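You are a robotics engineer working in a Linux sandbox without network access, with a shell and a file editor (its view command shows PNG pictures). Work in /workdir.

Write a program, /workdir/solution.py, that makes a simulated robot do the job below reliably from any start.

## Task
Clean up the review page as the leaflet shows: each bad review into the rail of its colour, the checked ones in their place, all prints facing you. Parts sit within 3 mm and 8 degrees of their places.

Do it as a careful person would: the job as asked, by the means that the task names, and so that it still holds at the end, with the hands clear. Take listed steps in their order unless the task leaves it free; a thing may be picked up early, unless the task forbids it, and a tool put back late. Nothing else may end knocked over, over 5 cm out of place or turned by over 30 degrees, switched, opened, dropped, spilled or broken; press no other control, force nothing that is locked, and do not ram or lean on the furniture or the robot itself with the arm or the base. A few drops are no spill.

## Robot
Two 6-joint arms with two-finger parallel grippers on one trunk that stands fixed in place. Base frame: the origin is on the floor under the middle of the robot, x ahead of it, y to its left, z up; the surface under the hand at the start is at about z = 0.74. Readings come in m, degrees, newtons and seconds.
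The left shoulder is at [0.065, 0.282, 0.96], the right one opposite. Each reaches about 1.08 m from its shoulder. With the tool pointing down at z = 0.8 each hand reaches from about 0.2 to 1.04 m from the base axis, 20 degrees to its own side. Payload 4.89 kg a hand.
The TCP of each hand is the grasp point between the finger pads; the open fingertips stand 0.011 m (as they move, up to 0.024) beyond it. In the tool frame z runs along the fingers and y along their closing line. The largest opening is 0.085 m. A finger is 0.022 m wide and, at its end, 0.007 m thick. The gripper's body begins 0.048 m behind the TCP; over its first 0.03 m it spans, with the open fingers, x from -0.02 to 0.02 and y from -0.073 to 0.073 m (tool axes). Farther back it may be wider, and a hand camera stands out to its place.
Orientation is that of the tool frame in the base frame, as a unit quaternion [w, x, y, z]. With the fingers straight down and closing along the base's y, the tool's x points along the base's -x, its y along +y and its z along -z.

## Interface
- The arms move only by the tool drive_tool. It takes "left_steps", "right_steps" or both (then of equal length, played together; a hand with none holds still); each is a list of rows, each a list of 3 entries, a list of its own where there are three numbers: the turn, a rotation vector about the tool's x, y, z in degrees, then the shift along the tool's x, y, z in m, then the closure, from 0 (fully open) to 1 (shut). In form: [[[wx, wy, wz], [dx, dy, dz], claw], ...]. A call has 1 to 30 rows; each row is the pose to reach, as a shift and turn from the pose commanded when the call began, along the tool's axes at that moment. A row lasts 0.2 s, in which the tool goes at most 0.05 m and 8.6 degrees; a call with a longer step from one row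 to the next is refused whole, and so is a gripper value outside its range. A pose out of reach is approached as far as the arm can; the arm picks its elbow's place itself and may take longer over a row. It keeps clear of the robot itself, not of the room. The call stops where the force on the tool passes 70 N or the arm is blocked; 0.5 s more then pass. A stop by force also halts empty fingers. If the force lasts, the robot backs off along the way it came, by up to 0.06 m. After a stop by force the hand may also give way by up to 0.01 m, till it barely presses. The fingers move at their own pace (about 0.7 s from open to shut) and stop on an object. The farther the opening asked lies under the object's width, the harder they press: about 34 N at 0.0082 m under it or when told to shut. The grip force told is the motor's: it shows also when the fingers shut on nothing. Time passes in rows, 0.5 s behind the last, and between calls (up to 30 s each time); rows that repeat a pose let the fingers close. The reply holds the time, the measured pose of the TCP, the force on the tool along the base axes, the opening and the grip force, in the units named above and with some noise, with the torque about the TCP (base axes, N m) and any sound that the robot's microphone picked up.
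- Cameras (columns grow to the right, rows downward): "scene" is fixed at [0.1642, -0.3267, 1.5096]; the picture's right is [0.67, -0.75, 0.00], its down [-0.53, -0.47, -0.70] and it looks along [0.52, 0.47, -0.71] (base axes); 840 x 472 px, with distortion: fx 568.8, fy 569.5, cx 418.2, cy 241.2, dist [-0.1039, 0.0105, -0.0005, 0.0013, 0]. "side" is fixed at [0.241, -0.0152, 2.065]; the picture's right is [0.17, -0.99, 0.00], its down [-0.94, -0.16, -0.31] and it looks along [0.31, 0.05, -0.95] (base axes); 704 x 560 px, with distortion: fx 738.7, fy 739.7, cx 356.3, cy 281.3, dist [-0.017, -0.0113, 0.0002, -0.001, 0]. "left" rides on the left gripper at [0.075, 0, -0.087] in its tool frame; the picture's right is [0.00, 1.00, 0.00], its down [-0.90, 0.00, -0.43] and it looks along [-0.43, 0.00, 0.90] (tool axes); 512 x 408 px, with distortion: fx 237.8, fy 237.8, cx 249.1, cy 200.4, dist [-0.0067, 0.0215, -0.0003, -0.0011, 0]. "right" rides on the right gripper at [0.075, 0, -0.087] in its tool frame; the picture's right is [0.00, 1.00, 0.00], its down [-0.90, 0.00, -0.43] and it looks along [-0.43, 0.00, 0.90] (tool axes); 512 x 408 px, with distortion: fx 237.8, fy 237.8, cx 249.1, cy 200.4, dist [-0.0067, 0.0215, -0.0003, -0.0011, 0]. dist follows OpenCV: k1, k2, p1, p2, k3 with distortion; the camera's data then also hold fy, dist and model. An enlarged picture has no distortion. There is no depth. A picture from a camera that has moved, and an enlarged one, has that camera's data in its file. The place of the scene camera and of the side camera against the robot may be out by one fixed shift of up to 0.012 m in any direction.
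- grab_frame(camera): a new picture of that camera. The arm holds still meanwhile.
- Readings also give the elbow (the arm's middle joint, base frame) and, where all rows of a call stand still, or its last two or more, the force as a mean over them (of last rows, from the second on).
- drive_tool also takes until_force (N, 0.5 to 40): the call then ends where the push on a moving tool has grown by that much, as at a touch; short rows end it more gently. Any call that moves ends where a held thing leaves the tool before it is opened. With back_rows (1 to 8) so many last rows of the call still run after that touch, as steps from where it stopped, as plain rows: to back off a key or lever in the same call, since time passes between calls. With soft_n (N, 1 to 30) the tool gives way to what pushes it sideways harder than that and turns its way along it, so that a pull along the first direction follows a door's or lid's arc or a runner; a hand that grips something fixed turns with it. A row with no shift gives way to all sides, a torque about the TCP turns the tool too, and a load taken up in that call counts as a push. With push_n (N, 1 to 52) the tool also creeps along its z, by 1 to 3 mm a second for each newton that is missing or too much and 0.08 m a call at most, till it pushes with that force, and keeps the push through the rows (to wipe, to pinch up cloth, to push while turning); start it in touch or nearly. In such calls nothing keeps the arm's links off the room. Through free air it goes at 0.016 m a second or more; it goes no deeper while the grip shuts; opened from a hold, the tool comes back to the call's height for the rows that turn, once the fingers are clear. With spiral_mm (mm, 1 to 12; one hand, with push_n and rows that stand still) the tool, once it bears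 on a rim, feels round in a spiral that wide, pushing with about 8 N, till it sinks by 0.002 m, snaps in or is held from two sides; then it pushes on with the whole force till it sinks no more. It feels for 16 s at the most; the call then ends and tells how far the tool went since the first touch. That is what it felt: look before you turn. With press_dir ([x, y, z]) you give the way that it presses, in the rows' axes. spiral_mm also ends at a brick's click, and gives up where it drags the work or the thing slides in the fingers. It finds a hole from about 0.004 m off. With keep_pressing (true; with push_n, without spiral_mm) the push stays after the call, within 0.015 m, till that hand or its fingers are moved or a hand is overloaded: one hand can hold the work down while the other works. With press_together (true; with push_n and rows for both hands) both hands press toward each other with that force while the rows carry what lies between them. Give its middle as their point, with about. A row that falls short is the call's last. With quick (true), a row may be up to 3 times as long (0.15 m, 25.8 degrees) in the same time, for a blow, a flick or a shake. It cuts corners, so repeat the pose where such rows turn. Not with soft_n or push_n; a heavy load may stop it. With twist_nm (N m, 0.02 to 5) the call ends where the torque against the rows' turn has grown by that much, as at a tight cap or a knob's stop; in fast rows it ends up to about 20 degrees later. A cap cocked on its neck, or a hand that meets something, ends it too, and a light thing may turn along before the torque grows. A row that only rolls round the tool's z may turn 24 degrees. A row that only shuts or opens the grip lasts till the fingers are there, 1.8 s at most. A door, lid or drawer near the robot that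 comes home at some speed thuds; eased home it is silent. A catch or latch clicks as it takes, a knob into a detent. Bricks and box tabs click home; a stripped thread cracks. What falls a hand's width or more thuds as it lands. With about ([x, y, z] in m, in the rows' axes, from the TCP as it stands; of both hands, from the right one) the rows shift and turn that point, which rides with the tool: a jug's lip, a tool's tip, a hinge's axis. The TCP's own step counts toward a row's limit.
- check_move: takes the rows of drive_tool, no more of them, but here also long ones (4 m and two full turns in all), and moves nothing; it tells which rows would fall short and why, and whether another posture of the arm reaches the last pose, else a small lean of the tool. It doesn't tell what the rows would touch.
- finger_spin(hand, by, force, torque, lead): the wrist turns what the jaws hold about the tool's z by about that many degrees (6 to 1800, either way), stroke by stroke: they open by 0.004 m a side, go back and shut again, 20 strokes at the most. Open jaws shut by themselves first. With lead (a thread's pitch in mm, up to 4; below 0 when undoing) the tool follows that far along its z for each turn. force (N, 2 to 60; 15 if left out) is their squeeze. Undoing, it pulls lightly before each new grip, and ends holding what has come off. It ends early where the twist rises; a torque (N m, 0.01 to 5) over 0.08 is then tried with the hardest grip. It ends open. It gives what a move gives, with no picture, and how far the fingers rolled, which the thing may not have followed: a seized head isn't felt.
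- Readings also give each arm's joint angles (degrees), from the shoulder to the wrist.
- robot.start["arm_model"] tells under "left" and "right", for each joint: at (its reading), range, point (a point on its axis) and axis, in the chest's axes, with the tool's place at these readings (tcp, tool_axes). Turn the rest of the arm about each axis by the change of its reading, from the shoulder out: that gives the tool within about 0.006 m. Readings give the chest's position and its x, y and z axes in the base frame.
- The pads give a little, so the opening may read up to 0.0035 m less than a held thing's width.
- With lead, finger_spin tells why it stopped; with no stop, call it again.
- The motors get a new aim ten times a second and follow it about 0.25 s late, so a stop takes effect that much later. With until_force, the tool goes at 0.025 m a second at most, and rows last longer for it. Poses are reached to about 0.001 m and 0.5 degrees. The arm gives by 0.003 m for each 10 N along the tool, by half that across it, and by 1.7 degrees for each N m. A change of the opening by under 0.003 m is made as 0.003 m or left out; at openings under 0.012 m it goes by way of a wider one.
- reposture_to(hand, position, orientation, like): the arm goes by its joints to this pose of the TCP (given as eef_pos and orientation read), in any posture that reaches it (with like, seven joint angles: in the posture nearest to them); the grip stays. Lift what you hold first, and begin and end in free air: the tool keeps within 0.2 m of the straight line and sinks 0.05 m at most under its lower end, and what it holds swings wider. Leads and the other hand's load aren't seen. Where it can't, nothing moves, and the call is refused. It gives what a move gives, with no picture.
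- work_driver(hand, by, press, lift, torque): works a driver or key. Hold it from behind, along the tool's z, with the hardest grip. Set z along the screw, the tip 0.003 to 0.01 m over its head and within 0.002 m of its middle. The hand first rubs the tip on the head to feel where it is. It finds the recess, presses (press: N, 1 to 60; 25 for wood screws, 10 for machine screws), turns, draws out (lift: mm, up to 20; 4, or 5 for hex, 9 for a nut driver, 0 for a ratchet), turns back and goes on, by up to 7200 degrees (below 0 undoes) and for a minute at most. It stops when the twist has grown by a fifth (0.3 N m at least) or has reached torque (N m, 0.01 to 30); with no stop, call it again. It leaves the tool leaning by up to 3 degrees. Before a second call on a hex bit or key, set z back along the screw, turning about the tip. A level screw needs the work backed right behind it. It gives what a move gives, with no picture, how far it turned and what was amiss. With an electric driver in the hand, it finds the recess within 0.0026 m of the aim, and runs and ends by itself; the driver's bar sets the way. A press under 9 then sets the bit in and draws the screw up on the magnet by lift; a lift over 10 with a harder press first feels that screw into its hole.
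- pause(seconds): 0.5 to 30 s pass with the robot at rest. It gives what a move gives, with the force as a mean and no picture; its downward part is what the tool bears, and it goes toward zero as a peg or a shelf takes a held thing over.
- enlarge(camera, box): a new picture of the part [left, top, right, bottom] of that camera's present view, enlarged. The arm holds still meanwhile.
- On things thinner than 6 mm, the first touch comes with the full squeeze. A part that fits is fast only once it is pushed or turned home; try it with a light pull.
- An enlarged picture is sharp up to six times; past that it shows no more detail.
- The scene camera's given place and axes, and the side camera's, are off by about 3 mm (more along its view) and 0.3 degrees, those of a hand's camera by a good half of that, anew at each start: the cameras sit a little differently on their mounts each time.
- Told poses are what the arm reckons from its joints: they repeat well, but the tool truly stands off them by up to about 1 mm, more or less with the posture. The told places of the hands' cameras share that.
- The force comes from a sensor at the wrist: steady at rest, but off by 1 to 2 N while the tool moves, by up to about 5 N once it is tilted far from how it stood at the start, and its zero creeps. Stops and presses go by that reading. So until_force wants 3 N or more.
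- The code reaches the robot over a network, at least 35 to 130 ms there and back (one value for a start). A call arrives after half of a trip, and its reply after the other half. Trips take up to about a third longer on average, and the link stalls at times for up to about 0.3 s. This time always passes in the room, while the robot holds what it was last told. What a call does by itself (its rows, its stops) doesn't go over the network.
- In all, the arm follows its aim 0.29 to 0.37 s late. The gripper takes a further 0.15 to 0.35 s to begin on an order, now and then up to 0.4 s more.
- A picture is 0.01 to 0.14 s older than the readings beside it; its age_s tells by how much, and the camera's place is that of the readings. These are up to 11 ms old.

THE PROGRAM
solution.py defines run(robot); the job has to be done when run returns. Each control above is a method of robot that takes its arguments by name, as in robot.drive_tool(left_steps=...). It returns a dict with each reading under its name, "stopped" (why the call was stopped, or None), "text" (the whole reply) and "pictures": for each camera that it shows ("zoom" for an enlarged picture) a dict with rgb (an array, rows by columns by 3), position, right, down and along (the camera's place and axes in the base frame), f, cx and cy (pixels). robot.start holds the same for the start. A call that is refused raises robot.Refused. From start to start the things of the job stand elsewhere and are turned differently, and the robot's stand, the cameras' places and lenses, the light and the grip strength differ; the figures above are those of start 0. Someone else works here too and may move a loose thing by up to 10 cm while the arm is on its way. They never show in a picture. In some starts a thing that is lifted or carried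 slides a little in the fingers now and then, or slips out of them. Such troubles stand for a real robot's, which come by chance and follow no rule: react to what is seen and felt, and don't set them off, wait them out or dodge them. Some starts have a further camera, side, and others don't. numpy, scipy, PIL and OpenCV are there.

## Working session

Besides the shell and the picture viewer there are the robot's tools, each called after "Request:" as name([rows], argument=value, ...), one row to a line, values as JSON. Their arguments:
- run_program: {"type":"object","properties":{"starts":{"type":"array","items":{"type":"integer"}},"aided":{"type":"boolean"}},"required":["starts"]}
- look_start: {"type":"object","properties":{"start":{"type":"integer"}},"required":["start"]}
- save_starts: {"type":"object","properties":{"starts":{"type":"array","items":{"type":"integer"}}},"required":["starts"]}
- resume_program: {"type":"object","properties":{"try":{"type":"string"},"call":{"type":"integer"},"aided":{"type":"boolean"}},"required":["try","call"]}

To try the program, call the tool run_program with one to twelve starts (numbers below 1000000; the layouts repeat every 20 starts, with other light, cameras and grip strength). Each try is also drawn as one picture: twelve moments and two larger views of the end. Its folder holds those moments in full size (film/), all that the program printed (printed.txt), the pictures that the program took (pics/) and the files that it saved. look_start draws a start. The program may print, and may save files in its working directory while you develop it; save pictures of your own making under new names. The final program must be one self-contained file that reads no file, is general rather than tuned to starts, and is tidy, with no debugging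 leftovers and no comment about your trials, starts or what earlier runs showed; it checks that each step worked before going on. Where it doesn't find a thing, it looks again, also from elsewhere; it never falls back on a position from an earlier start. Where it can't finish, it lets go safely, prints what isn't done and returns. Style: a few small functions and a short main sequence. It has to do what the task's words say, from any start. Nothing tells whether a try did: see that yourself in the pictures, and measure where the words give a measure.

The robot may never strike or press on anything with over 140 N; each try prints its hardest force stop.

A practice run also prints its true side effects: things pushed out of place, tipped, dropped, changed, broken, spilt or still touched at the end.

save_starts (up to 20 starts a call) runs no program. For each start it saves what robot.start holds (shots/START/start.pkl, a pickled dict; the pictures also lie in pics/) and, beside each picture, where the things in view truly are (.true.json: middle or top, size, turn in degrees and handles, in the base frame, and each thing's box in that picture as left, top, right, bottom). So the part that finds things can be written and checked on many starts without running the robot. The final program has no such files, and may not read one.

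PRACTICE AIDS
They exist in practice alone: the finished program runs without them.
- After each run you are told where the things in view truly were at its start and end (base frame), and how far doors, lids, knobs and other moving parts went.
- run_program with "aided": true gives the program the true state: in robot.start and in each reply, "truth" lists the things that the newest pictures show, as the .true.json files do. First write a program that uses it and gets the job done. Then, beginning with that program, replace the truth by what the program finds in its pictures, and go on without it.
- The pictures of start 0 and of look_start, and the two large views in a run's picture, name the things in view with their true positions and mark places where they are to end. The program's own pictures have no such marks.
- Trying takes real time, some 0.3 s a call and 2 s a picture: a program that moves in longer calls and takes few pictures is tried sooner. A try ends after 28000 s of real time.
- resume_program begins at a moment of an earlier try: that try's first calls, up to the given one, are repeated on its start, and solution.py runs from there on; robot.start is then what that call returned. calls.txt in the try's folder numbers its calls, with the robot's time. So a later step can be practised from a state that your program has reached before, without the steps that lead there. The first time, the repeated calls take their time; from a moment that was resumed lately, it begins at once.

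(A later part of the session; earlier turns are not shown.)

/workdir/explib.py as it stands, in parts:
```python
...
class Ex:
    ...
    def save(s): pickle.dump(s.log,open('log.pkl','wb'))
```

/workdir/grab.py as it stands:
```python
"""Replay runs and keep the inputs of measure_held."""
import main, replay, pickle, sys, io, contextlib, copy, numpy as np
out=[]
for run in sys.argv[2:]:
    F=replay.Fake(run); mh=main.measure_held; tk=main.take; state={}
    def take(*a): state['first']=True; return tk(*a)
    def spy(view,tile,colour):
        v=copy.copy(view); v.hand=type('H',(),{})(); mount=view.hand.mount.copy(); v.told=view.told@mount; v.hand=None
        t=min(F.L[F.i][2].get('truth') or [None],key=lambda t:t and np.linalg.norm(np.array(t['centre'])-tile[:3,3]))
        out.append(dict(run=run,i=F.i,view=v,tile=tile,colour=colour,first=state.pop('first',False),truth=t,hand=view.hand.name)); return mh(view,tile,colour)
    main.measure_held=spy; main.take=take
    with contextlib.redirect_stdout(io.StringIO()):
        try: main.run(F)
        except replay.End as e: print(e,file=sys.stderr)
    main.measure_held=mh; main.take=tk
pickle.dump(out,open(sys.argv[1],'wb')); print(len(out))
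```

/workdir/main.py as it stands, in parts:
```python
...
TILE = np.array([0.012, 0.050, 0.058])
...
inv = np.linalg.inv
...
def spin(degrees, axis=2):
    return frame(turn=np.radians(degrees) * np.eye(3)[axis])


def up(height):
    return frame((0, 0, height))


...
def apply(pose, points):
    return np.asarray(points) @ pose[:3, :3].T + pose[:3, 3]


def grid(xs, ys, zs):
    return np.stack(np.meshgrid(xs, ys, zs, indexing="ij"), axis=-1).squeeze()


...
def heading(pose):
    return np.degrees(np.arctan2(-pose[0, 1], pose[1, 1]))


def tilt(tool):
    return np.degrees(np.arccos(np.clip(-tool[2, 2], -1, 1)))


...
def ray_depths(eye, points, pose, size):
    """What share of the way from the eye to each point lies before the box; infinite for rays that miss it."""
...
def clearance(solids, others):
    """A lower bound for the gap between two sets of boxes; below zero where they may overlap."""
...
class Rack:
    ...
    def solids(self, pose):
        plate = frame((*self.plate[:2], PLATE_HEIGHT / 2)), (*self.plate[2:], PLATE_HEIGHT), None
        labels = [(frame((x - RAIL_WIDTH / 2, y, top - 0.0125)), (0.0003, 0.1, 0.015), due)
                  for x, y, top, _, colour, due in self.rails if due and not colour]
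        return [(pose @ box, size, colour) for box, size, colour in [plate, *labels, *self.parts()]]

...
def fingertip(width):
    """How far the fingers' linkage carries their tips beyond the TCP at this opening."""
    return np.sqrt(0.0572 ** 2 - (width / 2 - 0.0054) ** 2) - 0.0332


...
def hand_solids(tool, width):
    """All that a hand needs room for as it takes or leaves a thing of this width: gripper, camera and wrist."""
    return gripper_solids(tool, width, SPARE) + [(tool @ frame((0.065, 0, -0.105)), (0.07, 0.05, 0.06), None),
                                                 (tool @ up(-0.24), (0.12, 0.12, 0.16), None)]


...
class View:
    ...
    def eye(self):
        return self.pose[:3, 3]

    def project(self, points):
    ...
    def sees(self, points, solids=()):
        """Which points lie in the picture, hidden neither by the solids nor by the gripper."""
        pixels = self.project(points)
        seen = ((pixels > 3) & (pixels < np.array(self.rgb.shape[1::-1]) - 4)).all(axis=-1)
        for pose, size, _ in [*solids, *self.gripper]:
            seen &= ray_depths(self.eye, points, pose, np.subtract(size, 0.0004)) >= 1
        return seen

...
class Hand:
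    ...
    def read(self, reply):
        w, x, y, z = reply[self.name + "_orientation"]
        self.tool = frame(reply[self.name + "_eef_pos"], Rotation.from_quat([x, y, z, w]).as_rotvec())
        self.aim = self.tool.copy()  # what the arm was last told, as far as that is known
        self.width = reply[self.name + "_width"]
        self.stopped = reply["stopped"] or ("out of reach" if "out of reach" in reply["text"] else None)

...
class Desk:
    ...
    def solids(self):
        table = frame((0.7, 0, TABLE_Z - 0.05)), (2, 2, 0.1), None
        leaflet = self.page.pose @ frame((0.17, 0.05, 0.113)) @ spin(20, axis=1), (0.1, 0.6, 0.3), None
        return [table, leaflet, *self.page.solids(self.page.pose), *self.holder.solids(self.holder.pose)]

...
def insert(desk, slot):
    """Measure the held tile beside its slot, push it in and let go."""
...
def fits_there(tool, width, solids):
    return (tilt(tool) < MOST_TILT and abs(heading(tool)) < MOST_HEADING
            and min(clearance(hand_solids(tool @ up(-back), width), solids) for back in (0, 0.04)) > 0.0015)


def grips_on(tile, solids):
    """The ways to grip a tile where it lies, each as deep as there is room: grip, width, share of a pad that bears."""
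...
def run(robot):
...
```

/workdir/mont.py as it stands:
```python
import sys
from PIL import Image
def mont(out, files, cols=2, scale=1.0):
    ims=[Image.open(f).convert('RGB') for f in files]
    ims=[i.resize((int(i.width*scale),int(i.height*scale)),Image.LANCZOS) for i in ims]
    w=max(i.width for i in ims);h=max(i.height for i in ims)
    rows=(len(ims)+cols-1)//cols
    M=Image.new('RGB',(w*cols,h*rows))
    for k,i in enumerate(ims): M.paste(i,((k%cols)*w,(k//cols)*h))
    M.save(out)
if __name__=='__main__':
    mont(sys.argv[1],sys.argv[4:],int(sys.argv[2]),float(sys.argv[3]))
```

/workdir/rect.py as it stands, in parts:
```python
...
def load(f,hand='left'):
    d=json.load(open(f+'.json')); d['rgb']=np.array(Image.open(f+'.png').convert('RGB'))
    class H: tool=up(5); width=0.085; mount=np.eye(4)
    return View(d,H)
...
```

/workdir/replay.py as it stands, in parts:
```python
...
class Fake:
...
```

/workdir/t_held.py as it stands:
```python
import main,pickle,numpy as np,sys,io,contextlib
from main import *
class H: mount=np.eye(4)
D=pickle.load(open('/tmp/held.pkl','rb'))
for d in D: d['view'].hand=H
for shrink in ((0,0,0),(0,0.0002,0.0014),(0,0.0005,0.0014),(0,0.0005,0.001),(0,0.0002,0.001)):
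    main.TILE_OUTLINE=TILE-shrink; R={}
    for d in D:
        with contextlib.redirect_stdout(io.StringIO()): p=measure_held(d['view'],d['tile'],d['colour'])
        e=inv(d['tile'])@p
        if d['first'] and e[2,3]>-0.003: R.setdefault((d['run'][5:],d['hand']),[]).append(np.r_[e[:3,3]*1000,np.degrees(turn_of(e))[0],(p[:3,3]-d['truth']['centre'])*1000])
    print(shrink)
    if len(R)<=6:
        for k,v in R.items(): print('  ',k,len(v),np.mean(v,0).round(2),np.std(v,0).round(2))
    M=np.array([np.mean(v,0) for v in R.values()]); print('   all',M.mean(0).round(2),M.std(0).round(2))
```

```bash
cd /workdir && grep -n -E "loose|plans|contrasts|calibrate|find" runs/014_start19/out.txt | head -12 | cut -c1-260; cat > /tmp/p19.py <<'E'
import sys; sys.path.insert(0,'/workdir')
import main,replay,pickle,io,contextlib,numpy as np
from main import *
F=replay.Fake('/workdir/runs/014_start19')
class Stop(BaseException): pass
def tt(desk,tiles):
    S=desk.solids()
    pickle.dump((tiles,S,desk.page.pose),open('/tmp/p19.pkl','wb')); print([F.files[i] for i in F.files if i<=F.i][-6:],file=sys.stderr); raise Stop
main.take_to_turn=tt
with contextlib.redirect_stdout(io.StringIO()):
    try: main.run(F)
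    except (Stop,replay.End) as e: print(e,file=sys.stderr)
E
python3 /tmp/p19.py; python3 - <<'E'
import pickle,numpy as np
from main import *
tiles,S,page=pickle.load(open('/tmp/p19.pkl','rb'))
print(len(tiles)); print((inv(page)@tiles[0]).round(3))
for g,w,b in grips_on(tiles[0],S): print(w,round(b,2),round(heading(tiles[0]@g)),round(tilt(tiles[0]@g)))
E
```

```text
2:find page [0.651  0.0592 0.74  ] -0.1 [0.61 0.18 0.16 0.15 0.14 0.44 0.4  0.14]
9:calibrate left [0.65   0.0591 0.7396] [-1.05 -0.12 -0.41 -0.07 -0.12 -0.7  -1.99  0.09 -0.4   0.09] 0.83
16:calibrate right [0.6511 0.0596 0.7398] [ 1.16  0.5   0.23  0.66 -0.4   0.16  1.91 -1.52  0.62 -0.2 ] 0.78
18:find holder [ 0.5927 -0.1998  0.74  ] -4.9 [0.55 0.55 0.54 0.56 0.17 0.3  0.32 0.3 ]
42:find holder [ 0.5928 -0.2002  0.74  ] -5.0 [0.54 0.54 0.54 0.55 0.14 0.29 0.29 0.36]
258:  loose green [ 0.577 -0.096  0.765] [ 0.5661 -0.095   0.7543] [[-0.01, -0.02, -1.0], [-0.04, -1.0, 0.02], [-1.0, 0.04, 0.01]] 0.77 0.86 [ 0.7  0.6 -0.1] [  0.3   1.6 -10.9]
259:  contrasts [1.22 0.01  nan  nan]
260:  plans 0
261:Trouble: the loose tile can't be gripped where it lies
270:  loose green [ 0.581 -0.098  0.765] [ 0.5656 -0.0952  0.754 ] [[0.01, -0.0, -1.0], [0.03, 1.0, -0.0], [1.0, -0.03, 0.01]] 0.75 0.86 [ 0.7  0.1 -0.6] [-1.  -1.2 -0. ]
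271:  contrasts [0.03 1.25  nan  nan]
272:  plans 0
1
[[-0.011 -0.038 -0.999 -0.084]
 [-0.016 -0.999  0.038 -0.154]
 [-1.     0.016  0.01   0.015]
 [ 0.     0.     0.     1.   ]]
0.05 0.16 -2 1
0.058 0.19 88 14
0.058 0.19 -92 14
0.058 0.21 88 1
0.058 0.21 -92 1['/workdir/runs/014_start19/pics/384_right.png', '/workdir/runs/014_start19/pics/385_zoom.png', '/workdir/runs/014_start19/pics/388_right.png', '/workdir/runs/014_start19/pics/389_zoom.png', '/workdir/runs/014_start19/pics/392_right.png', '/workdir/runs/014_start19/pics/393_zoom.png']
```

```bash
cd /workdir && python3 - <<'E'
import pickle,numpy as np
from main import *
tiles,S,page=pickle.load(open('/tmp/p19.pkl','rb')); tile=tiles[0]
for width, across in list(zip(TILE, (spin(90), np.eye(4), spin(90, axis=0))))[1:]:
    pad = grid(np.linspace(-0.01, 0.01, 11), 0, fingertip(width) - np.linspace(0.001, 0.037, 19))
    for angle, roll in itertools.product(range(0, 360, 15), (0, 180)):
        g0=across @ spin(angle, axis=1) @ spin(roll)
        if tilt(tile@g0)>61 or abs(heading(tile@g0))>125: continue
        out=[]
        for depth in np.arange(0.004, 0.04, 0.002):
            g=g0@up(-depth); t=tile@g; H=hand_solids(t,width)
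            c=np.array([[clearance([h],[s]) for s in S] for h in H])
            if c.min()>0.0015: break
            last=np.unravel_index(c.argmin(),c.shape)
        print(width,angle,roll,round(heading(t)),round(tilt(t)),round(depth,3),round((abs(apply(g, pad)) < TILE / 2).all(axis=-1).mean(),2),tuple(map(int,last)),fits_there(t,width,S))
E
python3 mont.py /tmp/m.png 3 1.0 runs/014_start19/pics/385_zoom.png runs/014_start19/pics/388_right.png runs/014_start19/pics/393_zoom.png
```

```text
0.05 30 180 -2 61 0.038 0.06 (11, 1) False
0.05 45 180 -2 46 0.038 0.0 (11, 1) False
0.05 60 180 -2 31 0.038 0.0 (6, 25) False
0.05 75 180 -2 16 0.038 0.0 (8, 25) False
0.05 90 180 -2 1 0.02 0.16 (7, 9) True
0.05 105 180 -2 14 0.024 0.07 (7, 9) True
0.05 120 180 -2 29 0.038 0.0 (2, 21) False
0.05 135 180 -2 44 0.038 0.0 (2, 21) False
0.05 150 180 -2 59 0.038 0.06 (10, 0) False
0.058 30 0 88 59 0.038 0.03 (1, 24) False
0.058 30 180 -92 59 0.038 0.03 (1, 24) False
0.058 45 0 88 44 0.038 0.0 (8, 25) False
0.058 45 180 -92 44 0.038 0.0 (9, 25) False
0.058 60 0 88 29 0.038 0.0 (8, 25) False
0.058 60 180 -92 29 0.038 0.0 (9, 25) False
0.058 75 0 88 14 0.018 0.19 (2, 20) True
0.058 75 180 -92 14 0.018 0.19 (3, 20) True
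0.058 90 0 88 1 0.016 0.21 (2, 20) True
0.058 90 180 -92 1 0.016 0.21 (3, 20) True
0.058 105 0 88 16 0.032 0.0 (8, 8) True
0.058 105 180 -92 16 0.032 0.0 (9, 8) True
0.058 120 0 88 31 0.038 0.0 (8, 8) False
0.058 120 180 -92 31 0.038 0.0 (9, 8) False
0.058 135 0 88 46 0.038 0.0 (8, 8) False
0.058 135 180 -92 46 0.038 0.0 (10, 9) False
0.058 150 0 88 61 0.038 0.03 (8, 8) False
0.058 150 180 -92 61 0.038 0.03 (10, 9) False
```

View /tmp/m.png

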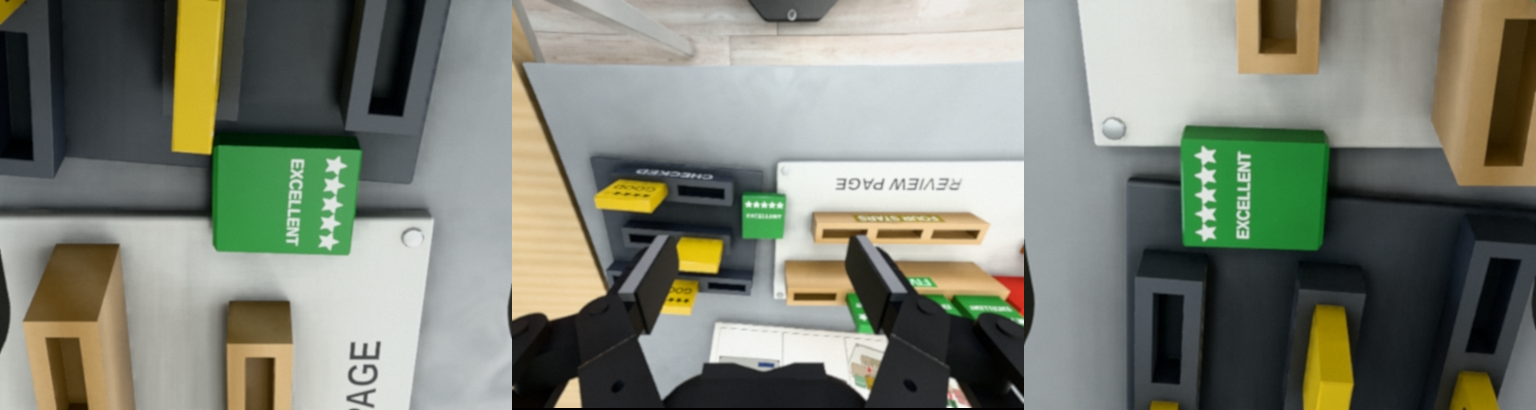

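```bash
cd /workdir && cat > /tmp/hs.py <<'E'
import sys; sys.path.insert(0,'/workdir')
import main,replay,pickle,io,contextlib,numpy as np,cv2
from main import *
from multiprocessing import Pool
def hsv(rgb):
    value = rgb.max(axis=2)
    grey = rgb[(rgb.min(axis=2) > 0.75 * value) & (value > 90) & (value < 245)]
    cast = np.median(grey / grey.mean(axis=1, keepdims=True), axis=0) if len(grey) > 2000 else 1
    return cv2.cvtColor((rgb / cast / 255).astype(np.float32), cv2.COLOR_RGB2HSV)
def one(run):
    F=replay.Fake(run); out={}; rs=main.read_slot
    def spy(desk,slot):
        v=rs(desk,slot); H=hsv(v.rgb); S=desk.solids()
        pts=apply(slot.pose,grid(0.03,np.linspace(-0.12,0.12,120),np.linspace(-0.1,0.06,80)))
        D=np.array([ray_depths(v.eye,pts,*b[:2]) for b in S]); k=D.argmin(0); ok=v.sees(pts)&(minimum_filter(k,5)==maximum_filter(k,5))
        px=v.project(pts).round().astype(int)
        for j,b in enumerate(S):
            name=b[2] if b[1] is TILE else ('wood' if j in (8,9) else None)
            m=ok&(k==j)
            if name and m.any(): out.setdefault(name,[]).append(H[px[m][:,1],px[m][:,0]])
        return v
    main.read_slot=spy
    with contextlib.redirect_stdout(io.StringIO()):
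        try: main.run(F)
        except replay.End as e: pass
    return {k:np.concatenate(v) for k,v in out.items()}
if __name__=='__main__':
    runs=sys.argv[1:]
    R=Pool(4).map(one,runs); pickle.dump(dict(zip(runs,R)),open('/tmp/hs.pkl','wb'))
    import matplotlib; matplotlib.use('Agg')
E
sed -i '/matplotlib/d' /tmp/hs.py; nproc; time python3 /tmp/hs.py runs/013_* runs/014_*; python3 - <<'E'
import pickle,numpy as np,cv2
from PIL import Image
R=pickle.load(open('/tmp/hs.pkl','rb')); ims=[]
for run,r in R.items():
    im=np.full((300,420,3),255,np.uint8)
    for k,c in (('wood',(0,0,0)),('yellow',(220,180,0)),('orange',(255,80,0))):
        if k in r:
            x=(r[k][:,0]*6).astype(int).clip(0,419); y=(299-r[k][:,1]*299).astype(int); im[y,x]=c
    for h in range(10,70,10): im[:,h*6]=(200,200,255)
    for s in (0.2,0.4,0.6,0.8): im[int(299-s*299)]=(200,200,255)
    cv2.putText(im,run[5:],(250,290),0,0.6,(0,0,0)); ims.append(im)
Image.fromarray(np.vstack([np.hstack(ims[:4]),np.hstack(ims[4:8])])).save('/tmp/m.png')
E
```

```text
2
real	4m3.415s
user	6m23.994s
sys	0m2.596s
```

View /tmp/m.png

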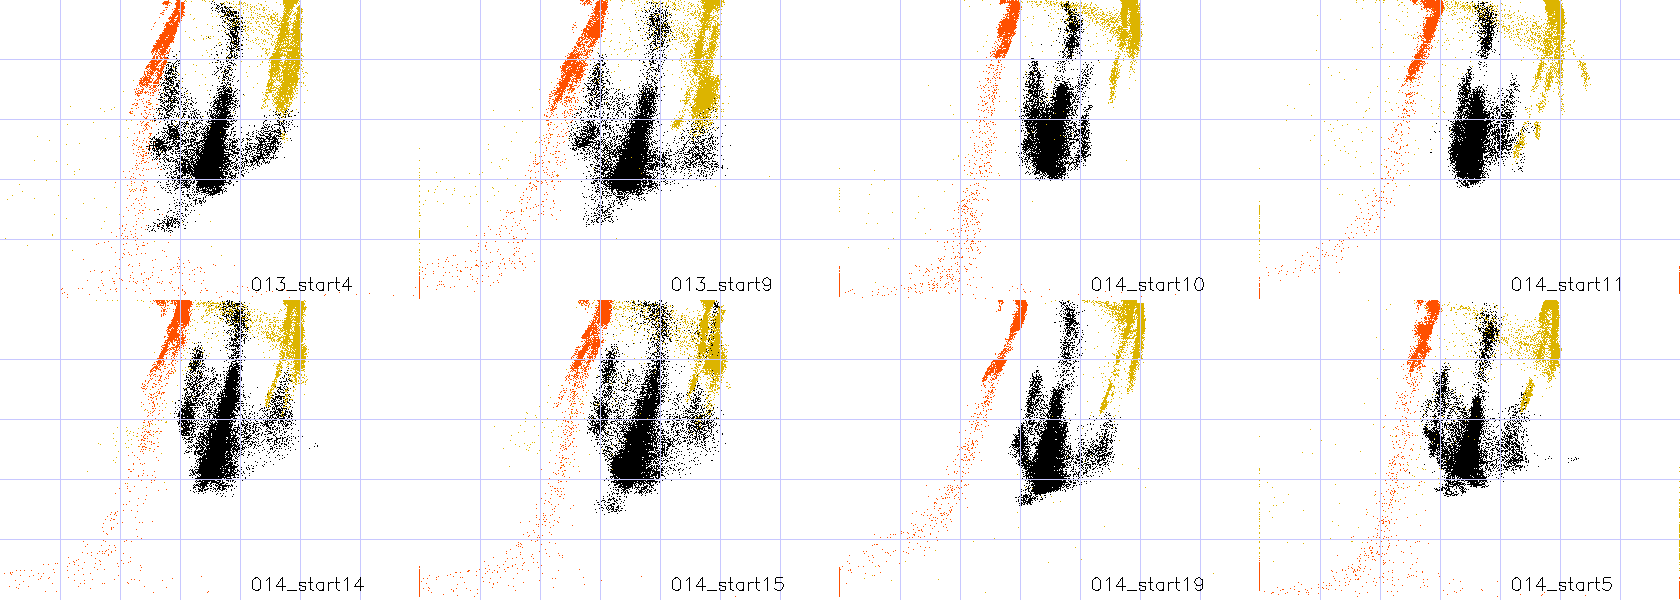

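```bash
cd /workdir && python3 - <<'E'
import re,glob,numpy as np
num=lambda s:[float(x) for x in re.findall(r'-?\d+\.?\d*(?:e-?\d+)?',s)]
for f in sorted(glob.glob('runs/01[34]*/out.txt')):
    L=open(f).read().split('\n'); out=[]; first=False
    for l in L:
        if l.startswith('move'): first=True; who=l.split()[1][0]+l.split()[2][0].upper()+('*' if 'True' in l else '')
        if l.startswith('  held'): h=num(l)
        if l.startswith('  relocate'): r=num(l)
        if l.startswith('  pushed'):
            p=num(l)
            if first or True: out.append(f"{who if first else '+'}({h[4]:.1f},{h[5]:.1f},{h[6]:.1f}|{h[7]:.1f}){'ok' if p[2]<8 else 'RIM'}")
            first=False
    print(f[5:16],' '.join(out))
E
```

```text
013_start4/ rL(0.4,0.7,-0.4|-0.4)ok rL(0.2,1.2,-0.1|-0.3)ok rL(0.5,0.5,0.4|-0.7)ok oL(-0.1,1.7,-0.6|-0.5)RIM +(0.2,-0.3,-0.1|-0.1)ok oL(0.1,1.5,-0.5|-0.3)RIM +(0.2,-0.7,0.7|-0.5)ok bL(0.1,0.3,-0.2|-0.5)ok bL(0.0,1.0,0.1|-0.5)ok gL(0.2,1.5,-1.5|-0.8)RIM +(0.1,-0.3,0.6|-0.2)ok gL(-0.2,1.7,-1.2|-0.4)ok gL(0.1,1.2,-1.3|-0.4)RIM +(-0.2,0.0,0.0|-0.2)ok gR*(1.1,0.8,-0.4|-0.4)ok yR(0.5,1.4,-0.9|-0.4)ok yR*(0.1,-0.3,-0.3|0.5)ok yR(0.5,1.5,-1.5|-0.5)ok
013_start9/ rL(0.7,1.1,-1.9|-0.4)RIM +(-0.1,0.6,-0.0|-0.1)RIM +(-0.5,-0.3,0.1|-0.0)RIM rL(0.6,1.3,-1.8|-0.6)ok rL(0.8,0.7,-1.4|-0.6)ok oL(0.5,1.0,-1.6|-0.4)RIM +(0.0,-0.3,0.4|-0.2)ok oL(0.5,1.5,-1.7|-0.4)ok bL(0.5,1.3,-1.8|-0.4)RIM +(0.2,0.0,0.3|-0.4)RIM +(-0.1,0.2,0.1|-0.3)RIM bL(1.1,0.9,-0.4|-0.1)ok gL(0.5,1.6,-1.5|-0.2)RIM +(-0.2,-0.0,-0.5|0.0)ok gL(0.2,1.8,-4.3|-0.4)RIM +(0.2,0.2,-0.3|0.0)RIM +(-0.1,-0.5,0.6|-0.1)ok gL(0.8,0.9,-1.7|0.6)RIM +(0.2,0.2,-0.0|-0.1)ok gR*(-0.0,2.6,-0.6|-0.5)ok yR(0.1,1.9,-0.7|-0.5)ok yR*(0.4,2.1,-2.9|-0.2)RIM +(0.0,0.2,-0.2|-0.3)RIM +(-0.3,-0.2,0.2|-0.1)ok yR(-0.3,0.8,-7.2|-0.5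)RIM +(0.2,0.6,-0.2|-0.2)ok
014_start10 rL(0.2,0.3,0.5|-0.6)ok rL(-0.2,0.6,0.6|-0.7)ok oL(0.3,0.3,0.6|-0.1)ok oL(0.3,0.3,-4.0|0.1)ok bL(0.3,0.4,0.6|-0.7)ok bL(0.2,0.4,0.4|-0.6)ok gL(0.6,0.5,-0.3|0.5)ok gL(1.1,0.1,-0.1|0.4)ok gL(0.4,0.6,0.1|0.4)ok gR*(0.3,0.2,-0.4|-0.7)ok yR(0.7,1.0,0.1|-0.8)ok yR*(0.7,1.2,0.1|-0.9)ok yR(0.2,0.6,-0.1|-0.7)ok
014_start11 rL(-0.2,0.3,0.2|-0.5)ok rL(-0.7,-0.2,0.4|-0.5)ok rL(-1.0,0.2,0.5|0.5)ok oL(-0.9,-0.0,0.4|0.5)ok oL(-1.1,0.5,0.2|-0.6)ok bL(-0.6,0.3,0.4|0.6)ok bL(-0.7,-0.1,0.3|0.5)ok gL(-1.5,0.4,0.6|0.4)ok gL(-0.6,0.7,0.2|-0.7)ok gL(-1.1,-0.3,-11.1|0.1)ok gR*(-1.2,0.8,0.1|-0.6)ok yR(-1.2,0.8,1.0|-0.8)ok yR*(-1.3,0.6,0.2|-0.5)ok yR(-1.1,1.2,-0.2|0.7)ok
014_start14 rL(0.2,0.5,1.0|-0.7)RIM +(-0.1,0.1,0.4|-0.1)ok rL(0.7,0.2,0.8|-0.8)ok rL(0.2,0.6,0.9|-0.8)ok oL(0.2,0.8,0.7|-0.6)RIM +(-0.3,0.4,-0.1|-0.1)ok oL(-0.2,0.3,0.3|-0.2)ok bL(-0.4,0.4,0.6|-0.7)RIM +(0.4,0.2,-0.0|-0.2)RIM +(-0.1,0.2,-0.2|0.0)RIM bL(-0.2,-0.3,0.7|0.5)RIM +(-0.1,-0.1,0.4|0.0)ok gL(-0.2,0.4,0.4|-0.3)ok gL(0.3,0.9,-0.1|-0.6)ok gL(0.6,0.8,0.0|0.3)ok gR*(-0.6,0.9,-0.1|-0.6)ok yR(-0.4,1.1,0.4|-0.8)ok yL*(0.1,-0.6,0.3|0.4)ok yR(-0.2,0.9,0.5|-0.8)RIM +(0.2,0.1,0.0|-0.1)ok
014_start15 rL(0.0,0.5,-0.3|-0.5)RIM +(0.2,-0.4,0.1|-0.0)ok rL(-0.4,0.5,-0.5|-0.5)ok rL(0.4,0.3,-0.0|-0.6)ok oL(0.3,0.2,-0.6|-0.5)ok oL(-0.7,-0.5,0.4|0.5)RIM +(0.5,0.2,-0.0|0.3)ok bL(0.1,0.9,-0.3|-0.6)ok bL(-0.2,0.2,-0.5|-0.6)ok gL(0.7,0.7,-0.3|-0.1)ok gL(-0.0,0.6,0.0|-0.6)RIM +(-0.2,0.4,0.1|-0.1)RIM +(-0.1,-0.1,-0.0|-0.1)RIM gL(0.1,0.9,0.0|0.5)RIM +(0.3,-0.1,0.3|0.2)ok gR*(0.5,0.2,1.4|-0.4)ok yR(0.2,0.1,1.8|-0.8)ok yL*(0.2,0.8,-0.0|-0.4)ok yR(0.6,0.2,1.7|-0.6)RIM +(-0.1,-0.6,7.3|0.2)RIM +(-0.4,0.3,4.4|0.1)RIM +(0.3,-1.9,-1.8|-0.3)RIM +(0.2,0.2,-0.2|-0.4)RIM +(-0.2,0.5,12.3|0.4)RIM +(-0.2,-1.9,-2.5|-0.1)RIM +(0.1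,-0.2,-0.4|-0.2)RIM +(0.3,-0.6,-0.1|0.7)ok
014_start19 rL(0.4,0.8,-0.3|-0.6)ok rL(0.3,0.4,0.1|-0.4)RIM +(-0.2,-0.2,0.3|-0.4)ok rL(0.4,-0.1,-5.8|0.2)ok oL(0.2,0.4,0.2|-0.6)ok oL(0.1,0.4,0.1|-0.5)ok bL(0.6,0.1,0.1|-0.6)RIM +(-0.3,0.3,0.0|-0.1)RIM +(0.5,0.2,-0.1|0.0)ok bL(0.2,-0.1,0.4|-0.5)ok gL(0.8,0.7,0.4|0.4)ok gL(0.6,0.3,0.2|0.4)RIM +(-0.0,-0.2,0.1|0.1)ok gL(0.6,0.1,0.2|0.5)ok yL(0.3,0.1,0.6|0.6)ok yL*(0.5,0.4,-0.4|0.1)ok yR(0.3,1.1,-0.0|-0.7)ok
014_start5/ rL(-0.2,0.3,0.0|-0.9)ok rL(-0.2,-0.4,0.0|-0.6)ok rL(-0.1,0.3,0.2|-0.5)ok oL(0.1,0.7,0.6|-0.5)RIM +(0.2,-0.4,-0.1|-0.2)RIM +(-0.3,0.3,-0.1|-0.1)RIM oL(0.0,0.8,0.5|-0.7)ok bL(0.2,0.7,0.5|-0.5)ok bL(-0.1,-0.1,0.7|0.6)ok gL(0.8,0.6,-0.3|0.5)ok gL(0.4,1.0,-0.2|-0.6)ok gL(-0.5,1.0,-0.7|0.6)ok gR*(0.9,0.6,-0.1|-0.6)ok yR(0.3,1.8,0.2|-0.7)ok yR*(0.8,0.4,0.4|-0.6)ok yR(0.6,0.4,-25.5|-0.1)ok
```

```bash
cd /workdir && cp main.py main_v2.py && (python3 grab.py /tmp/h1.pkl runs/014_start5 runs/014_start11 runs/014_start14 runs/013_start4 & python3 grab.py /tmp/h2.pkl runs/014_start15 runs/014_start19 runs/014_start10 runs/013_start9; wait) 2>&1 | tail -12; python3 -c "
import pickle,main
pickle.dump(pickle.load(open('/tmp/h1.pkl','rb'))+pickle.load(open('/tmp/h2.pkl','rb')),open('/tmp/held.pkl','wb'))"; sed -i 's/^for shrink in .*/for shrink in ((0,0.0002,0.0014),(0,0.0005,0.0014),(0,0.0008,0.0014),(0,0.0011,0.0014),(0.0004,0.0008,0.0014),(0,0.0008,0.001)):/; s/<=6/<=0/' t_held.py; python3 t_held.py
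```

```text
68
84
(0, 0.0002, 0.0014)
   all [ 0.13  0.62  0.18 -0.44  0.15  0.86  0.19] [0.52 0.34 0.39 0.23 0.58 0.51 0.49]
(0, 0.0005, 0.0014)
   all [ 0.13  0.36  0.46 -0.36  0.15  0.6   0.48] [0.52 0.33 0.41 0.19 0.59 0.5  0.49]
(0, 0.0008, 0.0014)
   all [ 0.13  0.11  0.74 -0.33  0.15  0.35  0.76] [0.53 0.35 0.42 0.2  0.59 0.53 0.49]
(0, 0.0011, 0.0014)
   all [ 0.13 -0.15  1.01 -0.27  0.15  0.1   1.05] [0.53 0.34 0.43 0.18 0.6  0.52 0.49]
(0.0004, 0.0008, 0.0014)
   all [ 0.12 -1.2   1.9  -0.31  0.14 -0.94  2.06] [0.51 0.39 0.55 0.18 0.58 0.57 0.57]
(0, 0.0008, 0.001)
   all [ 0.13  0.24  0.46 -0.26  0.15  0.48  0.48] [0.53 0.34 0.42 0.21 0.59 0.52 0.5 ]
```

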